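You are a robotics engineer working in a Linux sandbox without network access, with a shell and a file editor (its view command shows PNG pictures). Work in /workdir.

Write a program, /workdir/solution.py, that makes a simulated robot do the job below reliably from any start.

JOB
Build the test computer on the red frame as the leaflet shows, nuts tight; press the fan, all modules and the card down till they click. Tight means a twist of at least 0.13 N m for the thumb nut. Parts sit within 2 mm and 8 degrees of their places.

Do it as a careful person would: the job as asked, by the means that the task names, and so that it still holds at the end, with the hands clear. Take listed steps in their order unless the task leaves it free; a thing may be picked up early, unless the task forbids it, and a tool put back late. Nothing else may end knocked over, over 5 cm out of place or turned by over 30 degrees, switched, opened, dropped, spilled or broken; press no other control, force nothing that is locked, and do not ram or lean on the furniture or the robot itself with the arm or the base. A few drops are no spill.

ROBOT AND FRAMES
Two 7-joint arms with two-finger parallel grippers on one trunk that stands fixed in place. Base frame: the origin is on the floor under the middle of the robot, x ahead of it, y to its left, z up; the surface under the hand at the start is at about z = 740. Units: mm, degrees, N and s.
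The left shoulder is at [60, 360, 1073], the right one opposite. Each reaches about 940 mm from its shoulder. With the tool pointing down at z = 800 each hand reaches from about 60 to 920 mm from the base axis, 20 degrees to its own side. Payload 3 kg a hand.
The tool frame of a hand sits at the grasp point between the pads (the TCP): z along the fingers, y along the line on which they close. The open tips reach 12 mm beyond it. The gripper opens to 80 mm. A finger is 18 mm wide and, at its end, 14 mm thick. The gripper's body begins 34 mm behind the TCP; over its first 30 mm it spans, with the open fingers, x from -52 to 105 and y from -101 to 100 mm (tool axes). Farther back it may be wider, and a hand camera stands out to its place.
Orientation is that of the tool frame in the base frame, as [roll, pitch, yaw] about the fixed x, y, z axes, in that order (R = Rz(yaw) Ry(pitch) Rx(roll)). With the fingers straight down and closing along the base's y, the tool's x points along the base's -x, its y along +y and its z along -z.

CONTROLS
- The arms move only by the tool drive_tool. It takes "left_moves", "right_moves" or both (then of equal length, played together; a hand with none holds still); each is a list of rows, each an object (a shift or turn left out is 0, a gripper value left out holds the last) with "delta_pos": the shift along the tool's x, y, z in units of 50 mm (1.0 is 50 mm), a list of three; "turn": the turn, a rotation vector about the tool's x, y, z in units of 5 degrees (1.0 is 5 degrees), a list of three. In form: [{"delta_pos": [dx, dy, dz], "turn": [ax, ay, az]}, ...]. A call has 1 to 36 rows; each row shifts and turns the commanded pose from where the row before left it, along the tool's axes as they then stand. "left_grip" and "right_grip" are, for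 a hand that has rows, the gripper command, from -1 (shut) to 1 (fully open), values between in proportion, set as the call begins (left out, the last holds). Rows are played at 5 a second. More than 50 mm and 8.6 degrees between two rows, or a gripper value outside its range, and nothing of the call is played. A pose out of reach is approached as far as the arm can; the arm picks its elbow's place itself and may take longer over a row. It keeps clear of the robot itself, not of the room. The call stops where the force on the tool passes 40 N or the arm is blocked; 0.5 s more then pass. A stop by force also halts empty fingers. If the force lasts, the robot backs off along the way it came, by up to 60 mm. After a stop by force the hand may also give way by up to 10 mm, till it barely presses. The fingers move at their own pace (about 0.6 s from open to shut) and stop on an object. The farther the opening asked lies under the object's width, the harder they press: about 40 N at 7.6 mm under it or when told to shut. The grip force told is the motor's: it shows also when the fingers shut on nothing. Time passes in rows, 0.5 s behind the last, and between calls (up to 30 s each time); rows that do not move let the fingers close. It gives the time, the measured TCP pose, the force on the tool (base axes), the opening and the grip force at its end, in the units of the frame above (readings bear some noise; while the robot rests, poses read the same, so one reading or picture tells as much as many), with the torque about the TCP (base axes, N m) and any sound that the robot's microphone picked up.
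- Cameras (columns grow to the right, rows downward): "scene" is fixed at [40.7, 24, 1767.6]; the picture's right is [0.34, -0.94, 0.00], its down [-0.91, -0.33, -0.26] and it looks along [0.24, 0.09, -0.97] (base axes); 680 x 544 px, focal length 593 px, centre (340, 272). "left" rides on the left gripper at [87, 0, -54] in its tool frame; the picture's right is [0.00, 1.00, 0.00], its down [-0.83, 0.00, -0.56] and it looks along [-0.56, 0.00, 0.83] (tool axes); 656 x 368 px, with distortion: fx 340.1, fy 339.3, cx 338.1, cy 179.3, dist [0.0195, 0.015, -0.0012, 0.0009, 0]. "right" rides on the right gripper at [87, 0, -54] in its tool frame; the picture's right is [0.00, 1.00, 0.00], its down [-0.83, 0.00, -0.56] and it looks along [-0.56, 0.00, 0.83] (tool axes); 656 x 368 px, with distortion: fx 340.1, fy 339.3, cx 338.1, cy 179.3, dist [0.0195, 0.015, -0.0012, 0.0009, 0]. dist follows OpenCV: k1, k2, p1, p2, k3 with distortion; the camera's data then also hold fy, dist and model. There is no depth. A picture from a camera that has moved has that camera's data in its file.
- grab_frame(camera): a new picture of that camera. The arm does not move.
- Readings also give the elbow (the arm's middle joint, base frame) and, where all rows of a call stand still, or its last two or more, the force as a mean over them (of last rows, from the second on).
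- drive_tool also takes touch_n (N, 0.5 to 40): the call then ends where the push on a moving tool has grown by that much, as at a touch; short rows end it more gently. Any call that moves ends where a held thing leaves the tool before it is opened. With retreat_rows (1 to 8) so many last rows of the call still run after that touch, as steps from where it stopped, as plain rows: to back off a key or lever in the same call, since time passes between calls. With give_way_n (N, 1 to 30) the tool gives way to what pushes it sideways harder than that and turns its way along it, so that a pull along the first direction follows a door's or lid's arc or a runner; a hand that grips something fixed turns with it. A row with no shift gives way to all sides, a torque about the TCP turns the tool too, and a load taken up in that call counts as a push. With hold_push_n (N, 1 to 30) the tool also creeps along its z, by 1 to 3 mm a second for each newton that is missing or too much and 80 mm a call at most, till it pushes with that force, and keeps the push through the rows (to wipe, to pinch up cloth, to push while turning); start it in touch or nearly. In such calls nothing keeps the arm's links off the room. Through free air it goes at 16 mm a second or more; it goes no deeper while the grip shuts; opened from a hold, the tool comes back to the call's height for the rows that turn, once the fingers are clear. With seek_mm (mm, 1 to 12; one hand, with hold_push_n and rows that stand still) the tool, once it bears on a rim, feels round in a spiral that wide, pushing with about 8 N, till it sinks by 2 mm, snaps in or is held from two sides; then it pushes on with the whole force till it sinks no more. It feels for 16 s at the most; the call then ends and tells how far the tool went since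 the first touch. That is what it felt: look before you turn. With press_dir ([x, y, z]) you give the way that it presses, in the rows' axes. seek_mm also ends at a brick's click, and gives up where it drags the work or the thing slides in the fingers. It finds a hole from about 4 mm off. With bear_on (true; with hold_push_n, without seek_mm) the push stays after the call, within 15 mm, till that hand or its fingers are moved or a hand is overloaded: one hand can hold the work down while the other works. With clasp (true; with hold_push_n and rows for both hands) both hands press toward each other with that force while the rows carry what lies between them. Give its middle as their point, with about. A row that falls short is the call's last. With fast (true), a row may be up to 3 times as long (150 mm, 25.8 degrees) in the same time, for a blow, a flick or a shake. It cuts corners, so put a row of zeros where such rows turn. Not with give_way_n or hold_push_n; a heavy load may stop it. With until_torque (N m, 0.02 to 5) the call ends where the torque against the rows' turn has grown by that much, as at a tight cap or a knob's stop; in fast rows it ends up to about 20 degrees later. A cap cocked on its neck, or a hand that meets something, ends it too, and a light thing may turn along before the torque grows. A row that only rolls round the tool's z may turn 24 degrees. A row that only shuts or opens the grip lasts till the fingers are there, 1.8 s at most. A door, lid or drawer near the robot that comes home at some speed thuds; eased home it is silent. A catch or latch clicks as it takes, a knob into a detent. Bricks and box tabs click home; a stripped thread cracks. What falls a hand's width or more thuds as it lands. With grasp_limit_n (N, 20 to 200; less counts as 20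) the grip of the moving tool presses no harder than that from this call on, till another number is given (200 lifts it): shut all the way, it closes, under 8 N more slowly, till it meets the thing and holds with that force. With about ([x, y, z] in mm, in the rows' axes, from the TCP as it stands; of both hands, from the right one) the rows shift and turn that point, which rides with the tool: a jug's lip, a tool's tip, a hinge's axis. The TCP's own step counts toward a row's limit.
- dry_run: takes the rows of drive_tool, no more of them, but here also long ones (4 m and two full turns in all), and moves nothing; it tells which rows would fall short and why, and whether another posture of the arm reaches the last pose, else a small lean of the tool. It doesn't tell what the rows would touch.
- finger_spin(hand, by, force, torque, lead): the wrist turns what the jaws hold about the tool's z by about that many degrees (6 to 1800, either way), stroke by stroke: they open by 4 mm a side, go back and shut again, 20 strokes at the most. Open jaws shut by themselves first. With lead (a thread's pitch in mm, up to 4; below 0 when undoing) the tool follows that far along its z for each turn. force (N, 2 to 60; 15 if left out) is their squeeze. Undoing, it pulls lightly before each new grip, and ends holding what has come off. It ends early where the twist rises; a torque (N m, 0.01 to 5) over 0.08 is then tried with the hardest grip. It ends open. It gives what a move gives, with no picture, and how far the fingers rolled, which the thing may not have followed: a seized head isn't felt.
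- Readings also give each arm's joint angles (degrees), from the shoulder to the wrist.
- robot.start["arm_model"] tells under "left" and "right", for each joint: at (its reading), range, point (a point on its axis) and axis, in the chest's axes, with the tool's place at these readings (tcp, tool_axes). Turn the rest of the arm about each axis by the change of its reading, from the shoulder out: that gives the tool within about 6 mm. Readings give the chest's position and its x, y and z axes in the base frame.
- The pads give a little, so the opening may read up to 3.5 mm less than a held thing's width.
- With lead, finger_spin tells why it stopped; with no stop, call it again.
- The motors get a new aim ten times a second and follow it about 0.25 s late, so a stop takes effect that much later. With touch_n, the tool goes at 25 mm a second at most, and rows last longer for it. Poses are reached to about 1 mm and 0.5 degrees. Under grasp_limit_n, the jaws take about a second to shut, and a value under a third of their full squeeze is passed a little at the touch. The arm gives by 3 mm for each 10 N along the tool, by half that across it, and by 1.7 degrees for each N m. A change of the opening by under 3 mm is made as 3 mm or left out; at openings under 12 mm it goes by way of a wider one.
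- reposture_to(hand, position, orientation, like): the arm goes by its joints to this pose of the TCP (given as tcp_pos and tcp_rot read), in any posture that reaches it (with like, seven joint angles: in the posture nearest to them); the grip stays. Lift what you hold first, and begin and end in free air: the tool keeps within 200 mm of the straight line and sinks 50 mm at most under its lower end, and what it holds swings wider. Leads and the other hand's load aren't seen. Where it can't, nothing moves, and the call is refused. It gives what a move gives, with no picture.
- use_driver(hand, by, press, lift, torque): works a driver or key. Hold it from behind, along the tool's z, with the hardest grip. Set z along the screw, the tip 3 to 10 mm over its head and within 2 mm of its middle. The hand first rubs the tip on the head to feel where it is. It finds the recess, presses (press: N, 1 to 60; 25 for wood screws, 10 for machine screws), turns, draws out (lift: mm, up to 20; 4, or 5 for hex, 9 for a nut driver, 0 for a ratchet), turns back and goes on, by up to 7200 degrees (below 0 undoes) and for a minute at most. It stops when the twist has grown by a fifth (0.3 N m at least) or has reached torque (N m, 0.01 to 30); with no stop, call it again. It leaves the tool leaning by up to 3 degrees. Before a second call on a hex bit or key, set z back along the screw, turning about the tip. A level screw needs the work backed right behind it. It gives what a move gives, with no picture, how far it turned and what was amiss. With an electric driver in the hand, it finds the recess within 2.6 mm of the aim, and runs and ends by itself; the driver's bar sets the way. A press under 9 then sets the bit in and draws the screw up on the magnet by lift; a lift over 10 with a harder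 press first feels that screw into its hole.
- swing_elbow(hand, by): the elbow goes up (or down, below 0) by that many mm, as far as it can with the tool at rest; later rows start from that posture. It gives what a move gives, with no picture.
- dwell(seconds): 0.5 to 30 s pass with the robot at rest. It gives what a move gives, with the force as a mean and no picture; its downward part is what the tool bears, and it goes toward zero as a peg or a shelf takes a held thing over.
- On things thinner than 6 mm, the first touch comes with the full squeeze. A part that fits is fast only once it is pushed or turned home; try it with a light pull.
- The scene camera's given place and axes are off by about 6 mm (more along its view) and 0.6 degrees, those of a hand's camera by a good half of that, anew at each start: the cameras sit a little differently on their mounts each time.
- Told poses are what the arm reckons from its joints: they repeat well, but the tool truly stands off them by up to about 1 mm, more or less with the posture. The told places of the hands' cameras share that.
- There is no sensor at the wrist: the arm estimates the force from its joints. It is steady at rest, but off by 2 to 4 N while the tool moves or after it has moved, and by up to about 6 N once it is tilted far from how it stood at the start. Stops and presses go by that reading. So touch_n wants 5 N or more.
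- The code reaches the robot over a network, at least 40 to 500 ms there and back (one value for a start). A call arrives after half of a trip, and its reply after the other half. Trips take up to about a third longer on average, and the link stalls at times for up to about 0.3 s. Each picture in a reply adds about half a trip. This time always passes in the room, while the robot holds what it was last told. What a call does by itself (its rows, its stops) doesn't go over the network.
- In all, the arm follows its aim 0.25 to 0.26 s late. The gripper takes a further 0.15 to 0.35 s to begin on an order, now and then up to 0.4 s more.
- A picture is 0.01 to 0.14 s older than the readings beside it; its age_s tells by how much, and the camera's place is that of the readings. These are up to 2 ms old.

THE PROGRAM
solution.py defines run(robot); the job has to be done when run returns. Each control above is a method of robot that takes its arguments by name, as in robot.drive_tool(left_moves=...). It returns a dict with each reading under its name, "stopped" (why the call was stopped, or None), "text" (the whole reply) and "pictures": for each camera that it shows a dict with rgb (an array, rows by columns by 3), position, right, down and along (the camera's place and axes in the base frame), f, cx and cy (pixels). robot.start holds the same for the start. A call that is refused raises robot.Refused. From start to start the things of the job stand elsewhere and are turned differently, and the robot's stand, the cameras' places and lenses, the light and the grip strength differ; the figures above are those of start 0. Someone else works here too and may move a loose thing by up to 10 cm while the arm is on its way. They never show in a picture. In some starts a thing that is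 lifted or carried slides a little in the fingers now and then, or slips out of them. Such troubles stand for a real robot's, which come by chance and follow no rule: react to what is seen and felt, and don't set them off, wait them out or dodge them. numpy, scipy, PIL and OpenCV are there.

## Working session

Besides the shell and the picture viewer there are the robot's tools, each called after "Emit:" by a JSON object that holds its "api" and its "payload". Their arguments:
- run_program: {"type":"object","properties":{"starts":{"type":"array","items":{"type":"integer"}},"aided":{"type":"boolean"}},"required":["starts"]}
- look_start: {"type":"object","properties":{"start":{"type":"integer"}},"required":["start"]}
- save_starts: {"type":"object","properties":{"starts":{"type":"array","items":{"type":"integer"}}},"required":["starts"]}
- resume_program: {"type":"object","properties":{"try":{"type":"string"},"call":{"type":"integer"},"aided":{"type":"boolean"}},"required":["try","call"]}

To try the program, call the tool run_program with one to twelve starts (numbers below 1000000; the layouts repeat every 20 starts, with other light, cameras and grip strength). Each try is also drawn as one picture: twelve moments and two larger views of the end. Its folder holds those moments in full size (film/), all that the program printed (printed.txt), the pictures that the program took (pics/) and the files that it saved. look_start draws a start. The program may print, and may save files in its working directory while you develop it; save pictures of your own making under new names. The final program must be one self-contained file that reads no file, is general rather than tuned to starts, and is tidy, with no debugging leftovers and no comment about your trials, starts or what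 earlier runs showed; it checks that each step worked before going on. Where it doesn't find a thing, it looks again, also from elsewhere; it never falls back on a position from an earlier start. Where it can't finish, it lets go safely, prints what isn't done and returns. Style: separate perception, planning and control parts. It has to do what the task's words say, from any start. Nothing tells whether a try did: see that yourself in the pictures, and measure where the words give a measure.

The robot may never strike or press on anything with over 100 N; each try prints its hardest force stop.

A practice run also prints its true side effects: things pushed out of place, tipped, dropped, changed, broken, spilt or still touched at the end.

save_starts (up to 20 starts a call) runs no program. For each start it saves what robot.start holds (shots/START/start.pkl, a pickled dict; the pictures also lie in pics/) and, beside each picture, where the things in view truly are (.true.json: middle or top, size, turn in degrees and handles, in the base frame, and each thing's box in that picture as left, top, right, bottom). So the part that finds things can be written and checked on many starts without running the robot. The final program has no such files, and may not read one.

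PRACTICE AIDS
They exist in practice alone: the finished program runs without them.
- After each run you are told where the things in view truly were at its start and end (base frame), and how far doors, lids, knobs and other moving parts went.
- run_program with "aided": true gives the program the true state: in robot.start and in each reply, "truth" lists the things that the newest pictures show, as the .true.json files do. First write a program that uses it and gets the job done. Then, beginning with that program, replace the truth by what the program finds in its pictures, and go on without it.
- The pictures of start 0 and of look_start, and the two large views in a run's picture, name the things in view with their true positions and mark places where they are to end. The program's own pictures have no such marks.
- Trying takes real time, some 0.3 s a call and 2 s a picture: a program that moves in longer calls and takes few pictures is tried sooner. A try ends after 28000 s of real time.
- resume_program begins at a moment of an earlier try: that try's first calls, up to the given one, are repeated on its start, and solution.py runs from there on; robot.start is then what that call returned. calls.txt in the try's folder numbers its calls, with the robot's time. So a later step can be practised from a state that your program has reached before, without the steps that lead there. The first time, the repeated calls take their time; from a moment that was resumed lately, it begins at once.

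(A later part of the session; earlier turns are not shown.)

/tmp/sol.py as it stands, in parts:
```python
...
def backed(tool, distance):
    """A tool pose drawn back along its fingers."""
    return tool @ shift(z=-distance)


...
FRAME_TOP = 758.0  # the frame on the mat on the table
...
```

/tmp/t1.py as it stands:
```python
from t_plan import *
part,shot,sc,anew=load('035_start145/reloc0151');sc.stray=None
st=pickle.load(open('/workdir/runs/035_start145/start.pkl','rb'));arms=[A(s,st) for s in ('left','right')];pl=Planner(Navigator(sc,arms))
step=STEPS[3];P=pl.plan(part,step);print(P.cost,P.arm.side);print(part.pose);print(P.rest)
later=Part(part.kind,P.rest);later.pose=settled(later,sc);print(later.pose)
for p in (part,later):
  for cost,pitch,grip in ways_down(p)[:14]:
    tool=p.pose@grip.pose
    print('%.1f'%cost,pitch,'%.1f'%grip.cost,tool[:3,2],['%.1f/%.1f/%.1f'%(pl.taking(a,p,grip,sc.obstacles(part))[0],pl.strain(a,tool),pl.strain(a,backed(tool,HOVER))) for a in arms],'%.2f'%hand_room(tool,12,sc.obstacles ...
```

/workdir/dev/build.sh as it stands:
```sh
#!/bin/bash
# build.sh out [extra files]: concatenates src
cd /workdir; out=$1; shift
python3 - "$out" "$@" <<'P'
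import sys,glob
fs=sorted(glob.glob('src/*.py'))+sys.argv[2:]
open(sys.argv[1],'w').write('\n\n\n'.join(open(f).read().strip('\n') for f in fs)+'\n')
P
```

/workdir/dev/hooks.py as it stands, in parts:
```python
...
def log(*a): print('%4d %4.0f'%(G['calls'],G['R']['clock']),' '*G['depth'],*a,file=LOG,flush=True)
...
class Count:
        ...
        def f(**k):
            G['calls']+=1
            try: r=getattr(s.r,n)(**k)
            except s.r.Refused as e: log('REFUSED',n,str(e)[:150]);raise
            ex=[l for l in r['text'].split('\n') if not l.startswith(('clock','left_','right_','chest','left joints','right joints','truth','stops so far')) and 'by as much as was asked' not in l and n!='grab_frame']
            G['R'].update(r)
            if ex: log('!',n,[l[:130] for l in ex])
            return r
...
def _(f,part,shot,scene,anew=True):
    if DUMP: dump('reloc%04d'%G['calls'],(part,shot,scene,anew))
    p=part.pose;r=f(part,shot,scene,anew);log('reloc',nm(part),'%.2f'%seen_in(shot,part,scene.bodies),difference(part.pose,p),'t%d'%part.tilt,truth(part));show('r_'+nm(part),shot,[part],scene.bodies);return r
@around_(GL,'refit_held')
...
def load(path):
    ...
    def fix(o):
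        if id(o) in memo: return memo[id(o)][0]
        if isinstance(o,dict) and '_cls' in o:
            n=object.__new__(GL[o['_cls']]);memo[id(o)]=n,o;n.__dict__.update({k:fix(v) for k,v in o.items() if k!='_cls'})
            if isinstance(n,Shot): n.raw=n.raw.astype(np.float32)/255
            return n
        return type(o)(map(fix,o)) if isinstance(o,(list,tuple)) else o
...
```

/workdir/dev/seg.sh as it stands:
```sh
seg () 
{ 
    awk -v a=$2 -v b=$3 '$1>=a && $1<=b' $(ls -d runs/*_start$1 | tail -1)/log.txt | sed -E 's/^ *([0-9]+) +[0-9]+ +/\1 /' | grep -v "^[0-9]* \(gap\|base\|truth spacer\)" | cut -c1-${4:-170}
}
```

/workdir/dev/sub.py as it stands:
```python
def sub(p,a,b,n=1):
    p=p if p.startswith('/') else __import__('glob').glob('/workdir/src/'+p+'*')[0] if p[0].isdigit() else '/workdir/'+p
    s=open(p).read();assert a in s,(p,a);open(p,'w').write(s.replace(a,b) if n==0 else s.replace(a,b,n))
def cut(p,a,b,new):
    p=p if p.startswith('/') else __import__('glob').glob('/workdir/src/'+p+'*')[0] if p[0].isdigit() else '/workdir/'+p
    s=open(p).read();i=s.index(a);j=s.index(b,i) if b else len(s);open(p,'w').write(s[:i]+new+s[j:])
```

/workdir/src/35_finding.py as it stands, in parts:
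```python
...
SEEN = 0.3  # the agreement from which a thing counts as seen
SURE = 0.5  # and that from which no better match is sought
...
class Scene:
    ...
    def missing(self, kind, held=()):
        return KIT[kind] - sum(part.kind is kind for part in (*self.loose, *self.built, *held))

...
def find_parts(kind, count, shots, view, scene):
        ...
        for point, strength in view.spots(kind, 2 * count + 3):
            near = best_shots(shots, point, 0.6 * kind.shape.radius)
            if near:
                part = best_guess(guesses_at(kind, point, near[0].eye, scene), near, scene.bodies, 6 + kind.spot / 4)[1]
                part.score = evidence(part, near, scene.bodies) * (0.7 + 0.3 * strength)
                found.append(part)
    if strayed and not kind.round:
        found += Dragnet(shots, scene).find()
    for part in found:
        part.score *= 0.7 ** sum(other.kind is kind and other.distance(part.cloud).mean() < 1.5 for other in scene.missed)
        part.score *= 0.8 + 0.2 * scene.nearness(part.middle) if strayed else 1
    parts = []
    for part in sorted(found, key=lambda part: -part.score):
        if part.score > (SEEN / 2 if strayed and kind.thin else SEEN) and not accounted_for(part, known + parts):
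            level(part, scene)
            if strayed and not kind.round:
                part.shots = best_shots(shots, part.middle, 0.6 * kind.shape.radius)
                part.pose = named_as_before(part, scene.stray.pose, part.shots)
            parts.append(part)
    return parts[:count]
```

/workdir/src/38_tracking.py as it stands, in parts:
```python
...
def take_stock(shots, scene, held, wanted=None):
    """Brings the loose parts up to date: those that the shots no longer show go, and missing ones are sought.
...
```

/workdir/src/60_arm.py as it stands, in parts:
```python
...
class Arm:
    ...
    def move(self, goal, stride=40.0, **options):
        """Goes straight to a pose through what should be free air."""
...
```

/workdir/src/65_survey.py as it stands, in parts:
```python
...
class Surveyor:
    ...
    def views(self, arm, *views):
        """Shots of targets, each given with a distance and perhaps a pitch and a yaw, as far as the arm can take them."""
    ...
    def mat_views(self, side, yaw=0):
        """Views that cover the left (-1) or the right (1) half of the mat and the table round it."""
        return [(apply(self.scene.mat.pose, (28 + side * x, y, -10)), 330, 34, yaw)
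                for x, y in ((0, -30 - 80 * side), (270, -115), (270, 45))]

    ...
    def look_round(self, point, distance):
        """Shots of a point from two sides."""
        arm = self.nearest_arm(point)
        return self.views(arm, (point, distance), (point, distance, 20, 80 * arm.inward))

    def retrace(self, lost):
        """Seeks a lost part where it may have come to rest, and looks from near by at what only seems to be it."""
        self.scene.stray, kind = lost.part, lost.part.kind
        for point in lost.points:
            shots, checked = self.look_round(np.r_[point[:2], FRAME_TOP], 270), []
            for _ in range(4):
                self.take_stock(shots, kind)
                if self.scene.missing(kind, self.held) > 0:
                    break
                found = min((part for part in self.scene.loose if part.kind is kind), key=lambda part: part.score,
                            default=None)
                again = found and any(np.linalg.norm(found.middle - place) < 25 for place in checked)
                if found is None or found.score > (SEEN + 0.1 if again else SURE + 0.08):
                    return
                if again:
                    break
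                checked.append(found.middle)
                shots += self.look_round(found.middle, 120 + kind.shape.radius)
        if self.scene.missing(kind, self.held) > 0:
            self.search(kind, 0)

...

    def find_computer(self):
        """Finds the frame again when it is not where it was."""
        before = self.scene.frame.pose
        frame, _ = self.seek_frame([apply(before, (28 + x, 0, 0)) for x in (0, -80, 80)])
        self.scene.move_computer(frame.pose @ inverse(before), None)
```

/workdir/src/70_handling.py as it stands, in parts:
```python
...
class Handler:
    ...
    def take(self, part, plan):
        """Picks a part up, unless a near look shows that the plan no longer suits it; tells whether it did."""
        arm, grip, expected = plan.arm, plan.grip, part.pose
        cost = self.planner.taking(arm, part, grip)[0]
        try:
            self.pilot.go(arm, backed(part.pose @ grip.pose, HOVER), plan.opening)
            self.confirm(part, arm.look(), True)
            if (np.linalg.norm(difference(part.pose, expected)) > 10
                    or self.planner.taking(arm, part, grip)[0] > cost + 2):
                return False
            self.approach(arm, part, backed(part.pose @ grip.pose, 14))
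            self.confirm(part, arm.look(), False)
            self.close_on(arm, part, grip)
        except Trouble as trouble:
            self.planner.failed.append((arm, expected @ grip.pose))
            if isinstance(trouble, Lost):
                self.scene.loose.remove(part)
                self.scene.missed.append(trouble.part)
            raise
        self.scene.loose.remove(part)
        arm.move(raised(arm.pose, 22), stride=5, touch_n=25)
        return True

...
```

```bash
cd /workdir; cat > dev/e.py <<'E'
from sub import *
sub('70','''        except Trouble as trouble:
            arm.move(backed(arm.pose, 25))
''','''        except Trouble as trouble:
            if arm.short:
                raise
            arm.move(backed(arm.pose, 25))
''')
sub('35','''    for part in found:
        part.score *= 0.7''','''    found = [part for part in found if part.score > (0.6 * SEEN if strayed and kind.thin else SEEN)]
    for part in found:
        part.score *= 0.7''')
sub('35','''        if part.score > (SEEN / 2 if strayed and kind.thin else SEEN) and not accounted_for''','''        if not accounted_for''')
cut('65','    def retrace(self, lost):','    def find_computer','''    def weakest(self, kind):
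        """The loose part of a kind that is least sure to be there."""
        return min((part for part in self.scene.loose if part.kind is kind), key=lambda part: part.score, default=None)

    def sure_of(self, kind):
        weakest = self.weakest(kind)
        return self.scene.missing(kind, self.held) <= 0 and (weakest is None or weakest.score > SURE)

    def retrace(self, lost):
        """Seeks a lost part where it may have come to rest, and looks from near by at what only seems to be it."""
        self.scene.stray, kind = lost.part, lost.part.kind
        for point in lost.points:
            shots, checked = self.look_round(np.r_[point[:2], FRAME_TOP], 270), []
            self.take_stock(shots, kind)
            while len(checked) < 3 and self.scene.missing(kind, self.held) <= 0:
                part = self.weakest(kind)
                if part is None or part.score > SURE + 0.08:
                    return
                if any(np.linalg.norm(part.middle - place) < 25 for place in checked):
                    part.score += 0.1
                    break
                checked.append(part.middle)
                shots += self.look_round(part.middle, 120 + kind.shape.radius)
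                self.take_stock(shots, kind)
            if self.sure_of(kind):
                return
        if self.scene.missing(kind, self.held) > 0:
            self.search(kind, 0)

    def search(self, kind, yaw):
        """Looks over the whole table till there is no doubt about the parts of a kind."""
        shots = []
        for arm in sorted(self.arms, key=lambda arm: arm.parked):
            shots += self.views(arm, *self.mat_views(arm.inward, arm.inward * yaw))
            self.take_stock(shots, kind)
            if self.sure_of(kind):
                return

''')
sub('dev/hooks.py',"""p=part.pose;r=f(part,shot,scene,anew);log('reloc',""","""p=part.pose;r=f(part,shot,scene,anew);log('reloc' if part.pose is not p else 'reloc HIDDEN',""")
sub('dev/tools.py',"""            if isinstance(n,Shot): n.raw""","""            if isinstance(n,Scene): n.__dict__.setdefault('stray',None);n.__dict__.setdefault('missed',[])
            if isinstance(n,Shot): n.raw""")
E
dev/py dev/e.py; time dev/py dev/t_sv.py find 2>&1 | cut -c1-230
```

```text
0 25s oard 70|rive 91|dule 100 100|card 75?(366,-139 t91)|dule 76|sink 46!4|fan 87|ssor 59|cell 87?(414,-174 t0)| nut 82 75 72 69|acer 68 64 62 62
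1 35s oard 77|rive 100|dule 100 100|card 74?(364,-194 t80)|dule 92?(423,-288 t0)|sink 63|fan 81|ssor 100|cell 65| nut 81 80 77 72|acer 72 71 69 69
2 34s oard 76|rive 100|dule 100 100|card 76?(274,-263 t70)|dule 100?(323,-188 t0)|sink 74|fan 86|ssor 100|cell 92| nut 89 87 76 75|acer 78 69 64 64
3 33s oard 75|rive 100|dule 100 100|card 74?(234,-159 t93)|dule 100?(272,-138 t0)|sink 40!5|fan 87|ssor 95|cell 85| nut 86 85 84 82|acer 74 71 69 68
4 33s oard 77|rive 100|dule 100 100|card 76?(374,-151 t74)|dule 92?(423,-88 t0)|sink 57/t3:10|fan 86|ssor 100|cell 94| nut 82 78 75 66|acer 76 74 73 60
5 33s oard 77|rive 100|dule 100 100|card 72?(659,-140 t87)|dule 99?(373,-138 t1)|sink 66|fan 86|ssor 79|cell 87| nut 86 80 79 76|acer 79 76 74 68
6 26s oard 78|rive 100|dule 100 100|card 76?(469,-311 t91)|dule 84?(372,-237 t0)|sink 65|fan 84|ssor 100|cell 80| nut 75 71 69 43|acer 76 67 65 62
7 34s oard 67|rive 97|dule 100 100|card 77?(266,-24 t91)|dule 88?(272,-189 t1)|sink 69|fan 75|ssor 78|cell 79| nut 73 73 70 54|acer 67 66 66 33/t89:0
8 32s oard 79|rive 100|dule 100 100|card 77?(306,-172 t85)|dule 100?(322,-237 t0)|sink 74|fan 82|ssor 100|cell 59| nut 86 81 76 75|acer 77 72 69 68
9 33s oard 78|rive 100|dule 100 100|card 76?(534,-79 t122)|dule 100?(473,-137 t1)|sink 76|fan 81|ssor 100|cell 81| nut 84 83 79 77|acer 78 71 66 64
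10 33s oard 71|rive 100|dule 100 100|card 78?(543,-349 t93)|dule 100?(322,-237 t0)|sink 73|fan 87|ssor 100|cell 66| nut 85 83 83 79|acer 79 70 69 69
11 34s oard 77|rive 100|dule 100 100|card 78?(552,-217 t87)|dule 100?(323,-88 t0)|sink 64|fan 87|ssor 89|cell 88| nut 85 84 81 69|acer 68 67 65 63
12 32s oard 71|rive 100|dule 100 100|card 78?(224,-259 t97)|dule 100?(273,-287 t0)|sink 66|fan 82|ssor 89|cell 61| nut 81 78 75 72|acer 70 69 62 59
13 23s oard 72|rive 100|dule 100 100|card 100?(389,-275 t1)|dule 82?(322,-288 t0)|sink 69|fan 76|ssor 100|cell 67| nut 73 69 68 63|acer 70 67 64 61
14 35s oard 78|rive 93|dule 100 100|card 71?(542,-249 t94)|dule 77?(322,-138 t0)|sink 59|fan 79|ssor 81|cell 70| nut 83 70 69 47/t45:90|acer 69 67 60 56
15 28s oard 76|rive 100|dule 100 100|card 100?(340,-124 t1)|dule 100?(273,-137 t1)|sink 63|fan 80|ssor 100|cell 85| nut 81 79 77 67|acer 74 68 65 35!370
16 31s oard 71|rive 100|dule 100 100|card 100?(339,-125 t3)|dule 78?(274,-138 t3)|sink 64|fan 76|ssor 66|cell 88| nut 79 69 64 43|acer 63 61 54 54
17 34s oard 77|rive 100|dule 100 100|card 73?(203,-206 t79)|dule 100?(273,-187 t0)|sink 72|fan 88|ssor 90|cell 99| nut 82 82 77 74|acer 79 70 69 65
18 35s oard 72|rive 100|dule 100 100|card 78?(664,-230 t92)|dule 96?(423,-137 t1)|sink 67|fan 87|ssor 100|cell 96| nut 85 79 76 71|acer 74 68 64 47/t89:0
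19 33s oard 77|rive 100|dule 100 100|card 79?(285,-415 t79)|dule 91?(321,-287 t0)|sink 58|fan 84|ssor 100|cell 64| nut 83 77 71 59|acer 74 70 70 60
real	5m20.295s
user	10m26.150s
sys	0m2.346s
```

```bash
cd /workdir; time dev/py dev/t_sv.py plan 7 9 14 18 0 3 2>&1 | cut -c1-260; dev/py /tmp/t1.py 2>&1 | head -9; dev/mk
```

```text
7 158s R2 R0 R2 R26^44>t18>R0 boa:L0 R8^22 R2 R47(18s)>t180>L34^29>t105>R13^30>t14>R0 R27>t90>R13^29>t14>R0 pro:L13^23(102s)>t3>L5 cel:L5^29 sin:L4^14 fan:R2 mod:R1 mod:R3 dri:R0 car:L11H x28 mod:R3^15
9 30s L1 L3 L5 R35>t90>R18^45>t161>L0 boa:L1 L0 R5^37 L1 L0 pro:L1 cel:R3^29 sin:L0 fan:R1^14 mod:L5 mod:R4 dri:R0 car:R11H x14 mod:L0
14 25s L2 L0 L0 R0 boa:L0 R7^14 L0 R13^30>t14>L0 L5^45 pro:L3 cel:L5^29 sin:L1^10 fan:R0 mod:L1 mod:L2 dri:R0 car:R11H x28 mod:L0
18 19s L0 L1 L0 L21^30>t18>L0 boa:L0 L0 L0 L0 R0 pro:L1 cel:R4^29 sin:L0 fan:R1 mod:R3 mod:R4 dri:R0 car:R11H x28 mod:L0
0 97s L0 L15^29(28s)>t0>L0 L3 R18(41s) boa:L0 L2 L0 L8^22 R2 pro:L8^21 cel:L4^23 sin:L6^21 fan:R1^13 mod:L1 mod:L3 dri:R0 car:L11H x28 mod:L0
3 140s L0 L5^14 L1 L4 boa:L0 R2 R8^22 L2 L2 pro:L12^29(103s) cel:L3^30 sin:L11^31>t0>L4^15 fan:R1 mod:L1 mod:L3 dri:R0 car:R12^19H x14 mod:R1
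18.669601631336995 right
[[  0.     0.87   0.5  370.25]
 [ -0.     0.5   -0.87 173.  ]
 [ -1.     0.     0.   753.36]
 [  0.     0.     0.     1.  ]]
[[  0.82   0.5   -0.28 370.97]
 [  0.47  -0.87  -0.16 172.92]
 [ -0.32  -0.    -0.95 754.97]
 [  0.     0.     0.     1.  ]]
real	4m59.219s
user	7m45.017s
sys	0m1.050s
```

Emit:
{"api": "run_program", "payload": {"starts": [200,201,202,203,204,205,206,207]}}

```text
start 200: the program ran to its end; ended at 1877 s after 937 calls; force stops 8, the hardest at 53 N; side effects: none; picture: runs/036_start200/film.png
truly, at the start (base frame, mm): nylon spacer middle [277.0, 190.0, 754.0], turned -158.0 degrees; nylon spacer middle [220.0, 426.0, 746.0], turned -26.0 degrees; nylon spacer middle [230.0, 196.0, 746.0], turned 102.0 degrees; nylon spacer middle [331.0, 3.0, 754.0], turned 88.0 degrees; blue main board middle [443.0, 469.0, 772.0], turned 82.0 degrees; processor middle [291.0, 460.0, 757.0], turned -85.0 degrees; alloy heat sink middle [281.0, 353.0, 763.0], turned -19.0 degrees; test drive middle [466.0, -132.0, 783.0], turned -90.0 degrees; clock cell middle [416.0, -175.0, 758.0], turned 0.0 degrees; thumb nut middle [243.0, 474.0, 755.0], turned 38.0 degrees; thumb nut middle [242.0, -154.0, 755.0], turned 40.0 degrees; thumb nut middle [305.0, 79.0, 755.0], turned 171.0 degrees; thumb nut middle [225.0, -4.0, 747.0], turned -32.0 degrees; cooler fan middle [351.0, -208.0, 754.0], turned 4.0 degrees; green memory module middle [461.0, -30.0, 764.0], turned 0.0 degrees; green memory module middle [461.0, -76.0, 764.0], turned 0.0 degrees
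truly, at the end (base frame, mm): nylon spacer middle [501.0, 265.0, 764.0], turned -151.0 degrees; nylon spacer middle [345.0, 245.0, 764.0], turned 21.0 degrees; nylon spacer middle [364.0, 90.0, 764.0], turned 109.0 degrees; blue main board middle [433.0, 178.0, 785.0], turned -83.0 degrees; alloy heat sink middle [425.0, 187.0, 794.0], turned -83.0 degrees; test drive middle [449.0, 48.0, 793.0], turned -83.0 degrees; clock cell middle [386.0, 196.0, 782.0], turned -83.0 degrees; thumb nut middle [345.0, 245.0, 779.0], turned 45.0 degrees; thumb nut middle [365.0, 90.0, 779.0], turned 35.0 degrees; thumb nut middle [500.0, 265.0, 779.0], turned 174.0 degrees; cooler fan middle [425.0, 187.0, 810.0], turned 7.0 degrees; green memory module middle [476.0, 183.0, 789.0], turned -83.0 degrees; green memory module middle [496.0, 186.0, 788.0], turned -83.0 degrees; power module middle [273.0, -88.0, 768.0], turned -90.0 degrees; network card middle [339.0, -88.0, 782.0], turned -90.0 degrees; yellow duster middle [435.0, -414.0, 762.0], its own corners [[488.0, -358.0, 741.0], [533.0, -444.0, 743.0], [403.0, -382.0, 792.0], [383.0, -339.0, 741.0]], 20% lying open
Stopped: the computer is not where it was. Not put in: card, power module.

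start 201: the program ran to its end; ended at 1604 s after 796 calls; force stops 11, the hardest at 58 N; side effects: none; picture: runs/036_start201/film.png
truly, at the start (base frame, mm): nylon spacer middle [394.0, 246.0, 754.0], turned -163.0 degrees; nylon spacer middle [372.0, 93.0, 746.0], turned -54.0 degrees; nylon spacer middle [449.0, -282.0, 754.0], turned 64.0 degrees; nylon spacer middle [459.0, 179.0, 754.0], turned -111.0 degrees; blue main board middle [661.0, 294.0, 768.0], turned 105.0 degrees; processor middle [441.0, 260.0, 757.0], turned -85.0 degrees; alloy heat sink middle [375.0, 175.0, 762.0], turned 49.0 degrees; test drive middle [616.0, -332.0, 783.0], turned -90.0 degrees; clock cell middle [566.0, -375.0, 758.0], turned 0.0 degrees; thumb nut middle [711.0, 6.0, 747.0], turned -82.0 degrees; thumb nut middle [414.0, -390.0, 755.0], turned 141.0 degrees; thumb nut middle [410.0, -348.0, 755.0], turned 36.0 degrees; thumb nut middle [370.0, -7.0, 749.0], turned 85.0 degrees; cooler fan middle [471.0, -366.0, 755.0], turned -86.0 degrees; green memory module middle [611.0, -230.0, 764.0], turned 0.0 degrees; green memory module middle [611.0, -276.0, 764.0], turned 0.0 degrees
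truly, at the end (base frame, mm): nylon spacer middle [497.0, -99.0, 764.0], turned -168.0 degrees; nylon spacer middle [653.0, -98.0, 764.0], turned 71.0 degrees; blue main board middle [574.0, -20.0, 785.0], turned -90.0 degrees; alloy heat sink middle [568.0, -11.0, 794.0], turned 91.0 degrees; test drive middle [575.0, -150.0, 793.0], turned -90.0 degrees; clock cell middle [530.0, 3.0, 782.0], turned -90.0 degrees; thumb nut middle [652.0, 59.0, 779.0], turned -53.0 degrees; thumb nut middle [496.0, 58.0, 779.0], turned 98.0 degrees; thumb nut middle [653.0, -97.0, 779.0], turned 86.0 degrees; thumb nut middle [497.0, -98.0, 779.0], turned -143.0 degrees; cooler fan middle [568.0, -11.0, 810.0], turned -89.0 degrees; green memory module middle [618.0, -20.0, 789.0], turned -90.0 degrees; green memory module middle [638.0, -20.0, 788.0], turned -90.0 degrees; power module middle [532.0, -72.0, 793.0], turned -90.0 degrees; network card middle [502.0, -5.0, 799.0], turned -90.0 degrees; yellow duster middle [585.0, -614.0, 762.0], its own corners [[638.0, -558.0, 741.0], [683.0, -644.0, 743.0], [553.0, -582.0, 792.0], [533.0, -539.0, 741.0]], 20% lying open

start 202: the program ran to its end; ended at 1636 s after 862 calls; force stops 4, the hardest at 52 N; side effects: none; picture: runs/036_start202/film.png
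truly, at the start (base frame, mm): nylon spacer middle [394.0, 205.0, 754.0], turned 81.0 degrees; nylon spacer middle [294.0, -103.0, 754.0], turned -37.0 degrees; nylon spacer middle [295.0, 268.0, 754.0], turned 69.0 degrees; nylon spacer middle [610.0, -4.0, 746.0], turned -109.0 degrees; blue main board middle [588.0, 384.0, 766.0], turned 0.0 degrees; processor middle [341.0, 360.0, 757.0], turned -85.0 degrees; alloy heat sink middle [346.0, 272.0, 763.0], turned -93.0 degrees; test drive middle [516.0, -232.0, 783.0], turned -90.0 degrees; clock cell middle [466.0, -275.0, 758.0], turned 0.0 degrees; thumb nut middle [272.0, -160.0, 749.0], turned -91.0 degrees; thumb nut middle [354.0, 181.0, 755.0], turned -28.0 degrees; thumb nut middle [471.0, -313.0, 747.0], turned 83.0 degrees; thumb nut middle [328.0, 26.0, 755.0], turned 53.0 degrees; cooler fan middle [400.0, -279.0, 755.0], turned 19.0 degrees; green memory module middle [511.0, -130.0, 764.0], turned 0.0 degrees; green memory module middle [511.0, -176.0, 764.0], turned 0.0 degrees
truly, at the end (base frame, mm): nylon spacer middle [394.0, 13.0, 764.0], turned 70.0 degrees; nylon spacer middle [550.0, 6.0, 764.0], turned 54.0 degrees; blue main board middle [476.0, 87.0, 785.0], turned -93.0 degrees; alloy heat sink middle [470.0, 97.0, 794.0], turned -93.0 degrees; test drive middle [470.0, -42.0, 793.0], turned -93.0 degrees; clock cell middle [433.0, 113.0, 782.0], turned -93.0 degrees; thumb nut middle [394.0, 14.0, 779.0], turned -118.0 degrees; thumb nut middle [402.0, 170.0, 779.0], turned 47.0 degrees; thumb nut middle [550.0, 6.0, 779.0], turned 21.0 degrees; cooler fan middle [470.0, 97.0, 810.0], turned -3.0 degrees; green memory module middle [520.0, 85.0, 789.0], turned -93.0 degrees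; green memory module middle [540.0, 84.0, 789.0], turned -93.0 degrees; power module middle [431.0, 38.0, 793.0], turned -92.0 degrees; network card middle [405.0, 107.0, 800.0], turned -93.0 degrees; yellow duster middle [485.0, -514.0, 762.0], its own corners [[538.0, -458.0, 741.0], [583.0, -544.0, 743.0], [453.0, -482.0, 792.0], [433.0, -439.0, 741.0]], 20% lying open; tube cap middle [661.0, -578.0, 747.0], turned -90.0 degrees

start 203: the program ran to its end; ended at 1788 s after 753 calls; force stops 5, the hardest at 54 N; side effects: none; picture: runs/036_start203/film.png
truly, at the start (base frame, mm): nylon spacer middle [220.0, 68.0, 746.0], turned 138.0 degrees; nylon spacer middle [221.0, 123.0, 746.0], turned 34.0 degrees; nylon spacer middle [306.0, -51.0, 754.0], turned -63.0 degrees; nylon spacer middle [300.0, 284.0, 754.0], turned -137.0 degrees; blue main board middle [410.0, 450.0, 766.0], turned 31.0 degrees; processor middle [291.0, 410.0, 757.0], turned -85.0 degrees; alloy heat sink middle [231.0, 320.0, 763.0], turned -177.0 degrees; test drive middle [466.0, -182.0, 783.0], turned -90.0 degrees; clock cell middle [416.0, -225.0, 758.0], turned 0.0 degrees; thumb nut middle [335.0, 280.0, 755.0], turned 51.0 degrees; thumb nut middle [221.0, -253.0, 747.0], turned 47.0 degrees; thumb nut middle [293.0, 215.0, 755.0], turned 44.0 degrees; cooler fan middle [342.0, -230.0, 755.0], turned -105.0 degrees; green memory module middle [461.0, -80.0, 764.0], turned 0.0 degrees; green memory module middle [461.0, -126.0, 764.0], turned 0.0 degrees; power module middle [273.0, -138.0, 768.0], turned -90.0 degrees
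truly, at the end (base frame, mm): nylon spacer middle [503.0, 205.0, 764.0], turned 138.0 degrees; nylon spacer middle [346.0, 205.0, 764.0], turned -147.0 degrees; blue main board middle [425.0, 127.0, 785.0], turned -90.0 degrees; alloy heat sink middle [418.0, 136.0, 794.0], turned 90.0 degrees; test drive middle [425.0, -3.0, 793.0], turned -90.0 degrees; clock cell middle [381.0, 150.0, 782.0], turned -90.0 degrees; thumb nut middle [503.0, 205.0, 779.0], turned 24.0 degrees; thumb nut middle [347.0, 49.0, 779.0], turned 53.0 degrees; thumb nut middle [503.0, 49.0, 779.0], turned 38.0 degrees; thumb nut middle [347.0, 205.0, 779.0], turned 52.0 degrees; cooler fan middle [418.0, 136.0, 810.0], turned -90.0 degrees; green memory module middle [469.0, 127.0, 789.0], turned -90.0 degrees; green memory module middle [489.0, 127.0, 788.0], turned -90.0 degrees; power module middle [383.0, 75.0, 793.0], turned -89.0 degrees; network card middle [353.0, 142.0, 800.0], turned -90.0 degrees; yellow duster middle [435.0, -464.0, 762.0], its own corners [[488.0, -408.0, 741.0], [533.0, -494.0, 743.0], [403.0, -432.0, 792.0], [383.0, -389.0, 741.0]], 20% lying open

start 204: the program ran to its end; ended at 1446 s after 740 calls; force stops 2, the hardest at 48 N; side effects: none; picture: runs/036_start204/film.png
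truly, at the start (base frame, mm): nylon spacer middle [447.0, 410.0, 754.0], turned 28.0 degrees; nylon spacer middle [459.0, 128.0, 754.0], turned -168.0 degrees; nylon spacer middle [430.0, 157.0, 754.0], turned -119.0 degrees; nylon spacer middle [693.0, 283.0, 754.0], turned -137.0 degrees; blue main board middle [696.0, 480.0, 765.0], turned 89.0 degrees; processor middle [441.0, 460.0, 757.0], turned -85.0 degrees; alloy heat sink middle [375.0, 374.0, 762.0], turned -23.0 degrees; test drive middle [616.0, -132.0, 783.0], turned -90.0 degrees; clock cell middle [566.0, -175.0, 758.0], turned 0.0 degrees; thumb nut middle [583.0, 382.0, 757.0], turned 26.0 degrees; thumb nut middle [448.0, 37.0, 755.0], turned 167.0 degrees; thumb nut middle [708.0, 55.0, 747.0], turned -75.0 degrees; thumb nut middle [373.0, 90.0, 747.0], turned 67.0 degrees; cooler fan middle [512.0, -214.0, 753.0], turned 14.0 degrees; green memory module middle [611.0, -30.0, 764.0], turned 0.0 degrees; green memory module middle [611.0, -76.0, 764.0], turned 0.0 degrees
truly, at the end (base frame, mm): nylon spacer middle [475.0, 120.0, 764.0], turned 22.0 degrees; nylon spacer middle [493.0, 276.0, 764.0], turned -118.0 degrees; nylon spacer middle [648.0, 257.0, 764.0], turned -136.0 degrees; blue main board middle [561.0, 189.0, 785.0], turned -97.0 degrees; alloy heat sink middle [556.0, 200.0, 794.0], turned -97.0 degrees; test drive middle [547.0, 60.0, 793.0], turned -96.0 degrees; clock cell middle [521.0, 219.0, 782.0], turned -96.0 degrees; thumb nut middle [475.0, 120.0, 779.0], turned 44.0 degrees; thumb nut middle [630.0, 103.0, 779.0], turned 134.0 degrees; thumb nut middle [493.0, 275.0, 779.0], turned 43.0 degrees; cooler fan middle [556.0, 200.0, 810.0], turned -7.0 degrees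; green memory module middle [605.0, 184.0, 789.0], turned -97.0 degrees; green memory module middle [625.0, 182.0, 788.0], turned -97.0 degrees; power module middle [514.0, 143.0, 793.0], turned -97.0 degrees; network card middle [492.0, 213.0, 799.0], turned -97.0 degrees; yellow duster middle [585.0, -414.0, 762.0], its own corners [[638.0, -358.0, 741.0], [683.0, -444.0, 743.0], [553.0, -382.0, 792.0], [533.0, -339.0, 741.0]], 20% lying open

start 205: the program ran to its end; ended at 1192 s after 460 calls; force stops 0; side effects: none; picture: runs/036_start205/film.png
truly, at the start (base frame, mm): nylon spacer middle [399.0, 122.0, 754.0], turned -44.0 degrees; nylon spacer middle [338.0, 243.0, 754.0], turned 6.0 degrees; nylon spacer middle [353.0, 191.0, 754.0], turned -54.0 degrees; nylon spacer middle [339.0, -88.0, 754.0], turned 141.0 degrees; blue main board middle [483.0, 388.0, 772.0], turned -14.0 degrees; processor middle [391.0, 410.0, 758.0], turned -85.0 degrees; alloy heat sink middle [325.0, 81.0, 762.0], turned 28.0 degrees; test drive middle [566.0, -182.0, 783.0], turned -90.0 degrees; clock cell middle [516.0, -225.0, 758.0], turned 0.0 degrees; thumb nut middle [352.0, -212.0, 755.0], turned 94.0 degrees; thumb nut middle [398.0, -26.0, 755.0], turned 109.0 degrees; thumb nut middle [486.0, -161.0, 755.0], turned 164.0 degrees; thumb nut middle [323.0, -245.0, 749.0], turned -94.0 degrees; cooler fan middle [406.0, -214.0, 755.0], turned 97.0 degrees; green memory module middle [561.0, -80.0, 764.0], turned 0.0 degrees; green memory module middle [561.0, -126.0, 764.0], turned 0.0 degrees
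truly, at the end (base frame, mm): nylon spacer middle [448.0, 212.0, 764.0], turned 38.0 degrees; nylon spacer middle [600.0, 52.0, 764.0], turned -53.0 degrees; nylon spacer middle [443.0, 57.0, 764.0], turned 137.0 degrees; blue main board middle [523.0, 132.0, 785.0], turned -92.0 degrees; processor middle [525.0, 227.0, 770.0], turned -164.0 degrees; alloy heat sink middle [324.0, 81.0, 762.0], turned 28.0 degrees; test drive middle [566.0, -182.0, 783.0], turned -90.0 degrees; clock cell middle [516.0, -225.0, 758.0], turned 0.0 degrees; thumb nut middle [448.0, 212.0, 779.0], turned 97.0 degrees; thumb nut middle [604.0, 208.0, 779.0], turned 124.0 degrees; thumb nut middle [599.0, 52.0, 779.0], turned 150.0 degrees; thumb nut middle [443.0, 56.0, 779.0], turned 161.0 degrees; cooler fan middle [407.0, -214.0, 755.0], turned 97.0 degrees; green memory module middle [561.0, -80.0, 764.0], turned 0.0 degrees; green memory module middle [561.0, -126.0, 764.0], turned 0.0 degrees; power module middle [373.0, -138.0, 768.0], turned -90.0 degrees
Stopped: no processor is in sight and within reach. Not put in: processor, clock cell, heat sink, fan, memory module, memory module, drive, card, power module.

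start 206: the program ran to its end; ended at 1950 s after 1093 calls; force stops 17, the hardest at 54 N; side effects: rig frame tipped; rig frame on the floor; rig nut0 on the floor; rig spacer1 on the floor; rig nut1 on the floor; rig spacer2 on the floor; picture: runs/036_start206/film.png
truly, at the start (base frame, mm): nylon spacer middle [422.0, 153.0, 754.0], turned 45.0 degrees; nylon spacer middle [450.0, 383.0, 746.0], turned -5.0 degrees; nylon spacer middle [322.0, 216.0, 746.0], turned -70.0 degrees; nylon spacer middle [401.0, -111.0, 754.0], turned 40.0 degrees; blue main board middle [549.0, 252.0, 770.0], turned -90.0 degrees; processor middle [391.0, 310.0, 757.0], turned -85.0 degrees; alloy heat sink middle [355.0, 85.0, 763.0], turned 25.0 degrees; test drive middle [566.0, -282.0, 783.0], turned -90.0 degrees; clock cell middle [516.0, -325.0, 758.0], turned 0.0 degrees; thumb nut middle [322.0, -294.0, 749.0], turned -103.0 degrees; thumb nut middle [323.0, -48.0, 747.0], turned -51.0 degrees; thumb nut middle [381.0, 168.0, 755.0], turned 143.0 degrees; thumb nut middle [352.0, -135.0, 755.0], turned -147.0 degrees; cooler fan middle [637.0, -345.0, 757.0], turned -5.0 degrees; green memory module middle [561.0, -180.0, 764.0], turned 0.0 degrees; green memory module middle [561.0, -226.0, 764.0], turned 0.0 degrees
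truly, at the end (base frame, mm): power module middle [373.0, -238.0, 768.0], turned -90.0 degrees; network card middle [440.0, -224.0, 778.0], turned -90.0 degrees; yellow duster middle [535.0, -564.0, 762.0], its own corners [[588.0, -509.0, 741.0], [633.0, -594.0, 743.0], [503.0, -532.0, 792.0], [483.0, -489.0, 741.0]], 20% lying open
Stopped: the computer is not where it was. Not put in: card, power module.

start 207: the program ran to its end; ended at 1753 s after 893 calls; force stops 13, the hardest at 54 N; side effects: none; picture: runs/036_start207/film.png
truly, at the start (base frame, mm): nylon spacer middle [340.0, -105.0, 754.0], turned 21.0 degrees; nylon spacer middle [261.0, -132.0, 754.0], turned 140.0 degrees; nylon spacer middle [222.0, -123.0, 746.0], turned 2.0 degrees; nylon spacer middle [268.0, 163.0, 754.0], turned -91.0 degrees; blue main board middle [425.0, 366.0, 769.0], turned -93.0 degrees; processor middle [291.0, 360.0, 757.0], turned -85.0 degrees; alloy heat sink middle [283.0, 245.0, 763.0], turned 2.0 degrees; test drive middle [466.0, -232.0, 783.0], turned -90.0 degrees; clock cell middle [416.0, -275.0, 758.0], turned 0.0 degrees; thumb nut middle [566.0, -20.0, 749.0], turned 102.0 degrees; thumb nut middle [224.0, 32.0, 747.0], turned -38.0 degrees; thumb nut middle [248.0, -257.0, 755.0], turned -95.0 degrees; thumb nut middle [561.0, -313.0, 747.0], turned 158.0 degrees; cooler fan middle [321.0, -266.0, 755.0], turned -86.0 degrees; green memory module middle [461.0, -130.0, 764.0], turned 0.0 degrees; green memory module middle [461.0, -176.0, 764.0], turned 0.0 degrees
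truly, at the end (base frame, mm): nylon spacer middle [349.0, 155.0, 764.0], turned 139.0 degrees; nylon spacer middle [348.0, -2.0, 764.0], turned -9.0 degrees; nylon spacer middle [504.0, 154.0, 764.0], turned -101.0 degrees; blue main board middle [427.0, 76.0, 785.0], turned -90.0 degrees; alloy heat sink middle [420.0, 86.0, 794.0], turned -90.0 degrees; test drive middle [426.0, -53.0, 793.0], turned -90.0 degrees; clock cell middle [383.0, 100.0, 782.0], turned -90.0 degrees; thumb nut middle [349.0, 155.0, 779.0], turned 49.0 degrees; thumb nut middle [505.0, 154.0, 779.0], turned -31.0 degrees; thumb nut middle [348.0, -1.0, 779.0], turned 48.0 degrees; cooler fan middle [420.0, 86.0, 810.0], turned -90.0 degrees; green memory module middle [471.0, 76.0, 789.0], turned -90.0 degrees; green memory module middle [491.0, 76.0, 789.0], turned -90.0 degrees; power module middle [385.0, 24.0, 793.0], turned -90.0 degrees; network card middle [354.0, 92.0, 800.0], turned -90.0 degrees; yellow duster middle [435.0, -514.0, 762.0], its own corners [[488.0, -458.0, 741.0], [533.0, -544.0, 743.0], [403.0, -482.0, 792.0], [383.0, -439.0, 741.0]], 20% lying open
```

```bash
cd /workdir; dev/ov 036_start20{0,1,2,3,4,5,6,7} | cut -c1-330
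```

```text
#### 036_start200

[0 spac@20/28s][1 spac@43/91s][2 spac@71/130s][3 spac@110/248s][4 boar@131/311s][5 nut@162/359s]
   168  372   TROUBLE Lost the thumb nut is not where it was seen
[6 nut@216/504s][7 nut@261/627s][8 nut@305/757s][9 proc@339/930s]
   365  969   TROUBLE Trouble the red frame was not found+
[10 cell@429/1094s]
   439 1113   TROUBLE Lost the clock cell was missed by the fingers
   449 1134   TROUBLE in recovery the right hand was stopped on its way
[11 sink@490/1210s][12 fan@514/1246s][13 modu@555/1306s]
   577 1339   TROUBLE Lost the memory module is no longer in the hand
   652 1468   TROUBLE Trouble the memory module does not get fast
[14 modu@666/1483s][15 driv@717/1550s]
   728 1566   ! reposture_to ['heard: thud', 'stopped (left hand): the held thing left the tool; the commanded pose is now the measu
   728 1566   TROUBLE Lost the drive is no longer in the hand
[16 card@783/1673s]
   809 1717   REFUSED reposture_to it found no way there; nothing moved+++
   842 1761   TROUBLE Lost the card does not sit in its seat
   856 1782   TROUBLE Astray the computer is not where it was
   864 1791   TROUBLE in recovery the red frame was not found
   868 1795   TROUBLE Astray the computer is not where it was
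   876 1804   TROUBLE in recovery the red frame was not found
   880 1809   TROUBLE Astray the computer is not where it was
   888 1818   TROUBLE in recovery the red frame was not found
   892 1822   TROUBLE Astray the computer is not where it was
   900 1832   TROUBLE in recovery the red frame was not found
   904 1836   TROUBLE Astray the computer is not where it was
   912 1846   TROUBLE in recovery the red frame was not found
   916 1850   TROUBLE Astray the computer is not where it was
   924 1859   TROUBLE in recovery the red frame was not found
   928 1863   TROUBLE Astray the computer is not where it was
   937 1877  END real 3510
#### 036_start201

[0 spac@20/32s][1 spac@60/117s][2 spac@85/159s][3 spac@107/191s][4 boar@136/237s][5 nut@174/297s][6 nut@222/426s][7 nut@268/576s][8 nut@317/822s][9 proc@375/974s][10 cell@398/1013s][11 sink@426/1057s][12 fan@452/1095s][13 modu@491/1154s]
   561 1252   TROUBLE Trouble the memory module does not get fast+
[14 modu@617/1323s][15 driv@673/1402s][16 card@707/1461s]
   724 1492   REFUSED reposture_to it found no way there; nothing moved
[17 modu@762/1551s]
   796 1604  END real 2875
#### 036_start202

[0 spac@20/28s][1 spac@41/91s][2 spac@66/131s][3 spac@110/204s][4 boar@147/262s][5 nut@181/309s][6 nut@220/423s][7 nut@267/547s][8 nut@316/677s]
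   388  856   TROUBLE Trouble the thumb nut does not get fast
[9 proc@403/905s][10 cell@431/946s][11 sink@457/986s][12 fan@483/1023s][13 modu@521/1079s][14 modu@572/1152s][15 driv@658/1268s][16 card@720/1354s]
   730 1376   TROUBLE Lost the card was missed by the fingers
   745 1414   TROUBLE Lost the card is no longer in the hand+
[17 modu@830/1587s]
   862 1636  END real 2826
#### 036_start203

[0 spac@20/33s][1 spac@45/106s][2 spac@67/143s][3 spac@93/209s]
    96  229   TROUBLE Trouble the left hand was stopped on its way
   102  255   TROUBLE Lost the spacer is not where it was seen
[4 boar@128/310s][5 nut@156/359s][6 nut@209/507s][7 nut@256/653s][8 nut@285/848s]
   297  878   REFUSED reposture_to it found no way there; nothing moved
[9 proc@336/1002s]
   369 1090   TROUBLE Trouble the left hand was stopped on its way
[10 cell@386/1116s]
   398 1139   TROUBLE Lost the clock cell was missed by the fingers
[11 sink@439/1222s][12 fan@488/1337s][13 modu@525/1403s]
   595 1513   TROUBLE Trouble the memory module does not get fast
[14 modu@613/1539s][15 driv@657/1615s][16 card@678/1651s][17 modu@723/1733s]
   753 1788  END real 3185
#### 036_start204

[0 spac@20/33s][1 spac@44/99s][2 spac@66/132s][3 spac@97/181s][4 boar@118/216s][5 nut@155/276s][6 nut@205/424s][7 nut@253/559s][8 nut@302/688s]
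   371  867   TROUBLE Trouble the thumb nut does not get fast
[9 proc@386/909s][10 cell@410/944s][11 sink@436/988s][12 fan@462/1026s][13 modu@503/1085s][14 modu@543/1145s][15 driv@591/1219s][16 card@647/1306s]
   660 1328   REFUSED reposture_to it found no way there; nothing moved
[17 modu@711/1404s]
   740 1446  END real 2485
#### 036_start205

[0 spac@20/30s][1 spac@42/95s][2 spac@68/136s][3 spac@90/174s][4 boar@112/208s][5 nut@141/251s][6 nut@202/398s][7 nut@253/543s][8 nut@285/741s]
   296  766   ! drive_tool ['heard: thud', 'stopped in row 4 (right hand): the held thing left the tool; the commanded pose is now t
   296  766   TROUBLE Lost the thumb nut is no longer in the hand
[9 proc@363/950s]
   367  959   TROUBLE Lost the processor is not where it was seen
   387 1000   TROUBLE Trouble no processor is in sight and within reach++++++++++++
   460 1192  END real 2140
#### 036_start206

[0 spac@20/28s][1 spac@44/93s][2 spac@66/125s][3 spac@87/155s][4 boar@110/190s][5 nut@136/225s][6 nut@196/381s][7 nut@248/520s][8 nut@275/706s][9 proc@371/917s][10 cell@395/956s][11 sink@424/1007s][12 fan@451/1044s][13 modu@493/1101s]
   567 1196   TROUBLE Trouble the memory module does not get fast
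[14 modu@591/1224s]
   667 1325   TROUBLE Trouble the memory module does not get fast+
[15 driv@749/1421s][16 card@784/1479s]
   835 1565   TROUBLE Lost the card does not sit in its seat
   852 1587   TROUBLE Astray the computer is not where it was+
   886 1640   TROUBLE in recovery the red frame was not found
   913 1680   TROUBLE Lost the card does not sit in its seat
   927 1699   TROUBLE Astray the computer is not where it was
   960 1753   TROUBLE Lost the card does not sit in its seat++
  1056 1892   TROUBLE Astray the computer is not where it was
  1060 1902   ! reposture_to ['heard: thud, thud, thud']
  1062 1903   ! drive_tool ['heard: thud, thud, thud, thud']
  1065 1905   TROUBLE in recovery the red frame was not found
  1070 1914   TROUBLE Astray the computer is not where it was
  1079 1926   TROUBLE in recovery the red frame was not found
  1084 1934   TROUBLE Astray the computer is not where it was
  1093 1950  END real 3632
#### 036_start207

[0 spac@20/27s][1 spac@56/105s][2 spac@81/142s][3 spac@108/185s][4 boar@132/220s][5 nut@167/274s][6 nut@210/395s][7 nut@258/559s][8 nut@338/788s]
   368  866   REFUSED reposture_to it found no way there; nothing moved
[9 proc@435/1074s][10 cell@482/1171s][11 sink@504/1207s][12 fan@528/1242s][13 modu@568/1302s][14 modu@630/1386s]
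   704 1486   TROUBLE Trouble the memory module does not get fast+
[15 driv@772/1568s][16 card@795/1600s][17 modu@866/1708s]
   893 1753  END real 3313
```

```bash
cd /workdir; . dev/seg.sh; seg() { awk -v a=$2 -v b=$3 '$1>=a && $1<=b' $(ls -d runs/*_start$1 | tail -1)/log.txt | sed -E 's/^ *([0-9]+) +[0-9]+ +/\1 /; s/; the commanded pose is now.*//' | cut -c1-${4:-170}; }; declare -f seg > dev/seg.sh; seg 206 784 890 170
```

```text
784 base board 0.71 [ 0.3 -0.4 -0.1  0. ] total [-0.7 -0.  -0.1  0. ]
784 sits True 0.86 [0.3 0.1 0.6] t0.4 
784 === step 16 card real 2766
784 take card [ 468.5 -311.3  752.9] t90 right cost 12.3 lean 17 open 29  handover
787 reloc card 0.61 [-0.6  0.2  0.3 -0.1  0.7 -0.4] t91 
789 reloc card 0.50 [ 0.   0.1  0.2  0.   0.5 -0.1] t91 
791 closed gap 14.7 [ 0.  -0.2  0.4] F [-0.4  1.6  0.9]
796 held 0.48 [ 0.   0.   0.2 -0.1 -0.3  0.1] [ 26.9 -40.   29.1] 
804 closed gap 0.8 [0.5 0.1 0.5] F [1.1 3.4 0.7]
812 held 0.71 [0.3 0.  0.2 0.  0.2 0.1] [ 7.9  0.  53.1] ends True
812 base board 0.70 [ 0.2 -0.3  0.8 -0. ] total [-0.5 -0.4  0.7  0. ]
814 held 0.72 [-0.  -0.   0.2 -0.   0.1 -0. ] [ 7.9  0.  53.3] ends True
814 base board 0.56 [ 0.1  0.1 -0.   0. ] total [-0.3 -0.3  0.6  0. ]
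817 touch_down 1 left 10.5 (-0.0 -0.4|-0.3 0.2 0.16)  -> left 5.5 (0.4 -0.6|-0.3 0.2 0.16) F[-0.2  2.7  2.8] gap 0.8
821 bear 4 left 5.4 (1.0 -0.7|-0.2 0.0 -0.07) F[-2.8  4.  20.2] gap 0.8
829 base board 0.81 [-0.  -0.1  0.1 -0.1] total [-0.4 -0.4  0.7 -0. ]
829 sits False 0.36 [-0.3  1.2 -0.5] t2.2 
833 base board 0.61 [ 0.4  0.1 -0.2  0. ] total [ 0.  -0.3  0.5 -0. ]
833 sits False 0.49 [ 0.  -0.3 -1.4] t0.4 
835 base board 0.75 [-0.4 -0.2  0.1  0.1] total [-0.4 -0.5  0.6  0. ]
835 sits False 0.50 [ 0.5  0.8 -4. ] t1.2 
835 TROUBLE Lost the card does not sit in its seat
839 stock - [] +  n 18
839 take card [453.1  47.5 802.9] t9 left cost 0.4 lean 1 open 14  
842 reloc card 0.56 [ 0.3 -0.8  0.6 -1.1 -0.5  0.2] t10 
844 reloc card 0.65 [-0.1  0.1  0.2 -0.   0.1 -0.1] t10 
848 closed gap 0.8 [ 0.2  0.  -0.2] F [-2.2  2.5  1.4]
852 held 0.63 [ 0.2  0.   0.  -0.1  0.3  0.2] [-10.4   0.   49.9] ends True
852 base board 0.11 [ 0.3  0.1 -0.6  0.1] total [-0.1 -0.4 -0.1  0.2]
852 TROUBLE Astray the computer is not where it was
853 held 0.64 [ 0.   0.   0.  -0.1  0.   0.1] [-10.4   0.1  49.9] ends True
862 held 0.58 [-0.  0.  0.  0. -0.  0.] [-10.4   0.1  49.9] ends True
862 base board 0.57 [ 0.7 -0.4  0.8 -0.2] total [-16.1   0.4   0.4   1.5]
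864 held 0.58 [-0.1 -0.   0.1  0.   0.  -0. ] [-10.5   0.   50. ] ends True
864 base board 0.49 [-0.1  0.   0.2 -0. ] total [-16.2   0.5   0.7   1.5]
866 touch_down 1 left 10.3 (0.3 0.0|0.2 -0.0 0.04)  -> left 5.8 (0.3 -0.4|0.2 0.0 -0.05) F[-2.9  1.   1.7] gap 0.8
871 bear 5 left 5.5 (0.3 -0.1|0.0 -0.2 0.12) F[-4.1  6.6 25.4] gap 0.8
876 held 0.62 [-0.4  0.  -0.   0.1 -0.3 -0. ] [-10.9   0.   50. ] ends True
876 base board 0.26 [-0.   0.   0.9  0.7] total [-16.2   0.5   1.5   2.2]
876 TROUBLE Astray the computer is not where it was
877 held 0.63 [ 0.  -0.  -0.   0.1 -0.  -0. ] [-10.9   0.   50. ] ends True
886 TROUBLE in recovery the red frame was not found
887 held 0.64 [-0.   0.   0.2 -0.   0.4  0. ] [-10.9   0.   50.2] ends True
```

```bash
cd /workdir; . dev/seg.sh; seg 200 783 866 170
```

```text
783 base board 0.72 [-0.2  0.7 -0.2  0. ] total [12.4 -1.1 -0.5 -1.2]
783 sits True 0.60 [ 0.  -0.3  0.4] t0.4 
783 === step 16 card real 3162
783 take card [ 365.9 -140.5  752.4] t92 right cost 11.9 lean 2 open 29  handover
787 reloc card 0.63 [-0.1  0.5  0.5  0.4  2.4  0.2] t90 
789 reloc card 0.58 [ 0.1  0.1 -0.1  0.2  0.1  0.1] t90 
791 closed gap 14.6 [-0.1 -0.1  0.2] F [0.5 0.3 1.7]
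796 held 0.46 [ 0.3 -0.2 -0.1  0.  -0.   0.2] [ 31.4 -40.2  19.4] 
804 closed gap 0.7 [0.1 0.1 0.5] F [-1.5  0.8  1.6]
809 REFUSED reposture_to it found no way there; nothing moved
810 REFUSED reposture_to it found no way there; nothing moved
811 REFUSED reposture_to it found no way there; nothing moved
812 REFUSED reposture_to it found no way there; nothing moved
817 held 0.74 [ 0.7  0.  -0.1  0.   0.8 -0. ] [22.   0.  54.8] ends True
817 base board 0.74 [ 0.5 -0.1  0.3  0.1] total [12.9 -1.2 -0.2 -1.1]
819 held 0.78 [ 0.5 -0.  -0.1 -0.   0.6  0. ] [22.6  0.  54.7] ends True
819 base board 0.66 [0.  0.  0.1 0. ] total [12.9 -1.2 -0.1 -1. ]
823 touch_down 1 left 10.5 (-0.2 -0.5|-0.2 0.0 -0.05)  -> left 3.8 (0.3 -0.1|0.1 -0.2 -0.08) F[-0.6  0.5 -0.6] gap 0.7
827 bear 4 left 2.9 (0.6 -1.3|-0.0 -0.2 0.02) F[-0.7 -1.8 19.3] gap 0.7
836 base board 0.80 [ 0.1 -0.  -0.5 -0.1] total [13.  -1.2 -0.5 -1.1]
836 sits False 0.34 [-0.6  0.6  0.2] t1.4 
840 base board 0.65 [ 0.   0.   0.5 -0. ] total [13.  -1.2 -0.1 -1.2]
840 sits False 0.38 [-0.1  0.9 -0.2] t1.4 
842 base board 0.73 [ 0.1 -0.4  0.3 -0.1] total [13.1 -1.6  0.2 -1.2]
842 sits False 0.45 [ 0.3  0.1 -0.8] t0.4 
842 TROUBLE Lost the card does not sit in its seat
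846 stock - [] +  n 18
846 take card [367.1 196.8 803.1] t7 left cost 1.1 lean 7 open 14  
849 reloc card 0.68 [-0.5 -1.  -0.3 -1.2  0.1 -0. ] t8 
851 reloc card 0.48 [ 0.4  0.4  0.2  0.3 -0.2  0.3] t8 
853 closed gap 0.7 [-0.2 -0.2 -0.1] F [-1.6 -0.8  1.4]
856 held 0.34 [-0.4 -0.   0.  -0.  -0.1 -0.1] [-5.3 -0.  50.9] ends True
856 base board 0.06 [-0.3  0.  -0.1  1.1] total [12.8 -1.5  0.1 -0.1]
856 TROUBLE Astray the computer is not where it was
857 held 0.34 [-0.3 -0.   0.1  0.  -0.2 -0.1] [-5.6 -0.  51. ] ends True
864 TROUBLE in recovery the red frame was not found
865 held 0.22 [ 0.   0.1 -0.   0.2  0.2  0.1] [-5.6  0.  50.9] ends False
```

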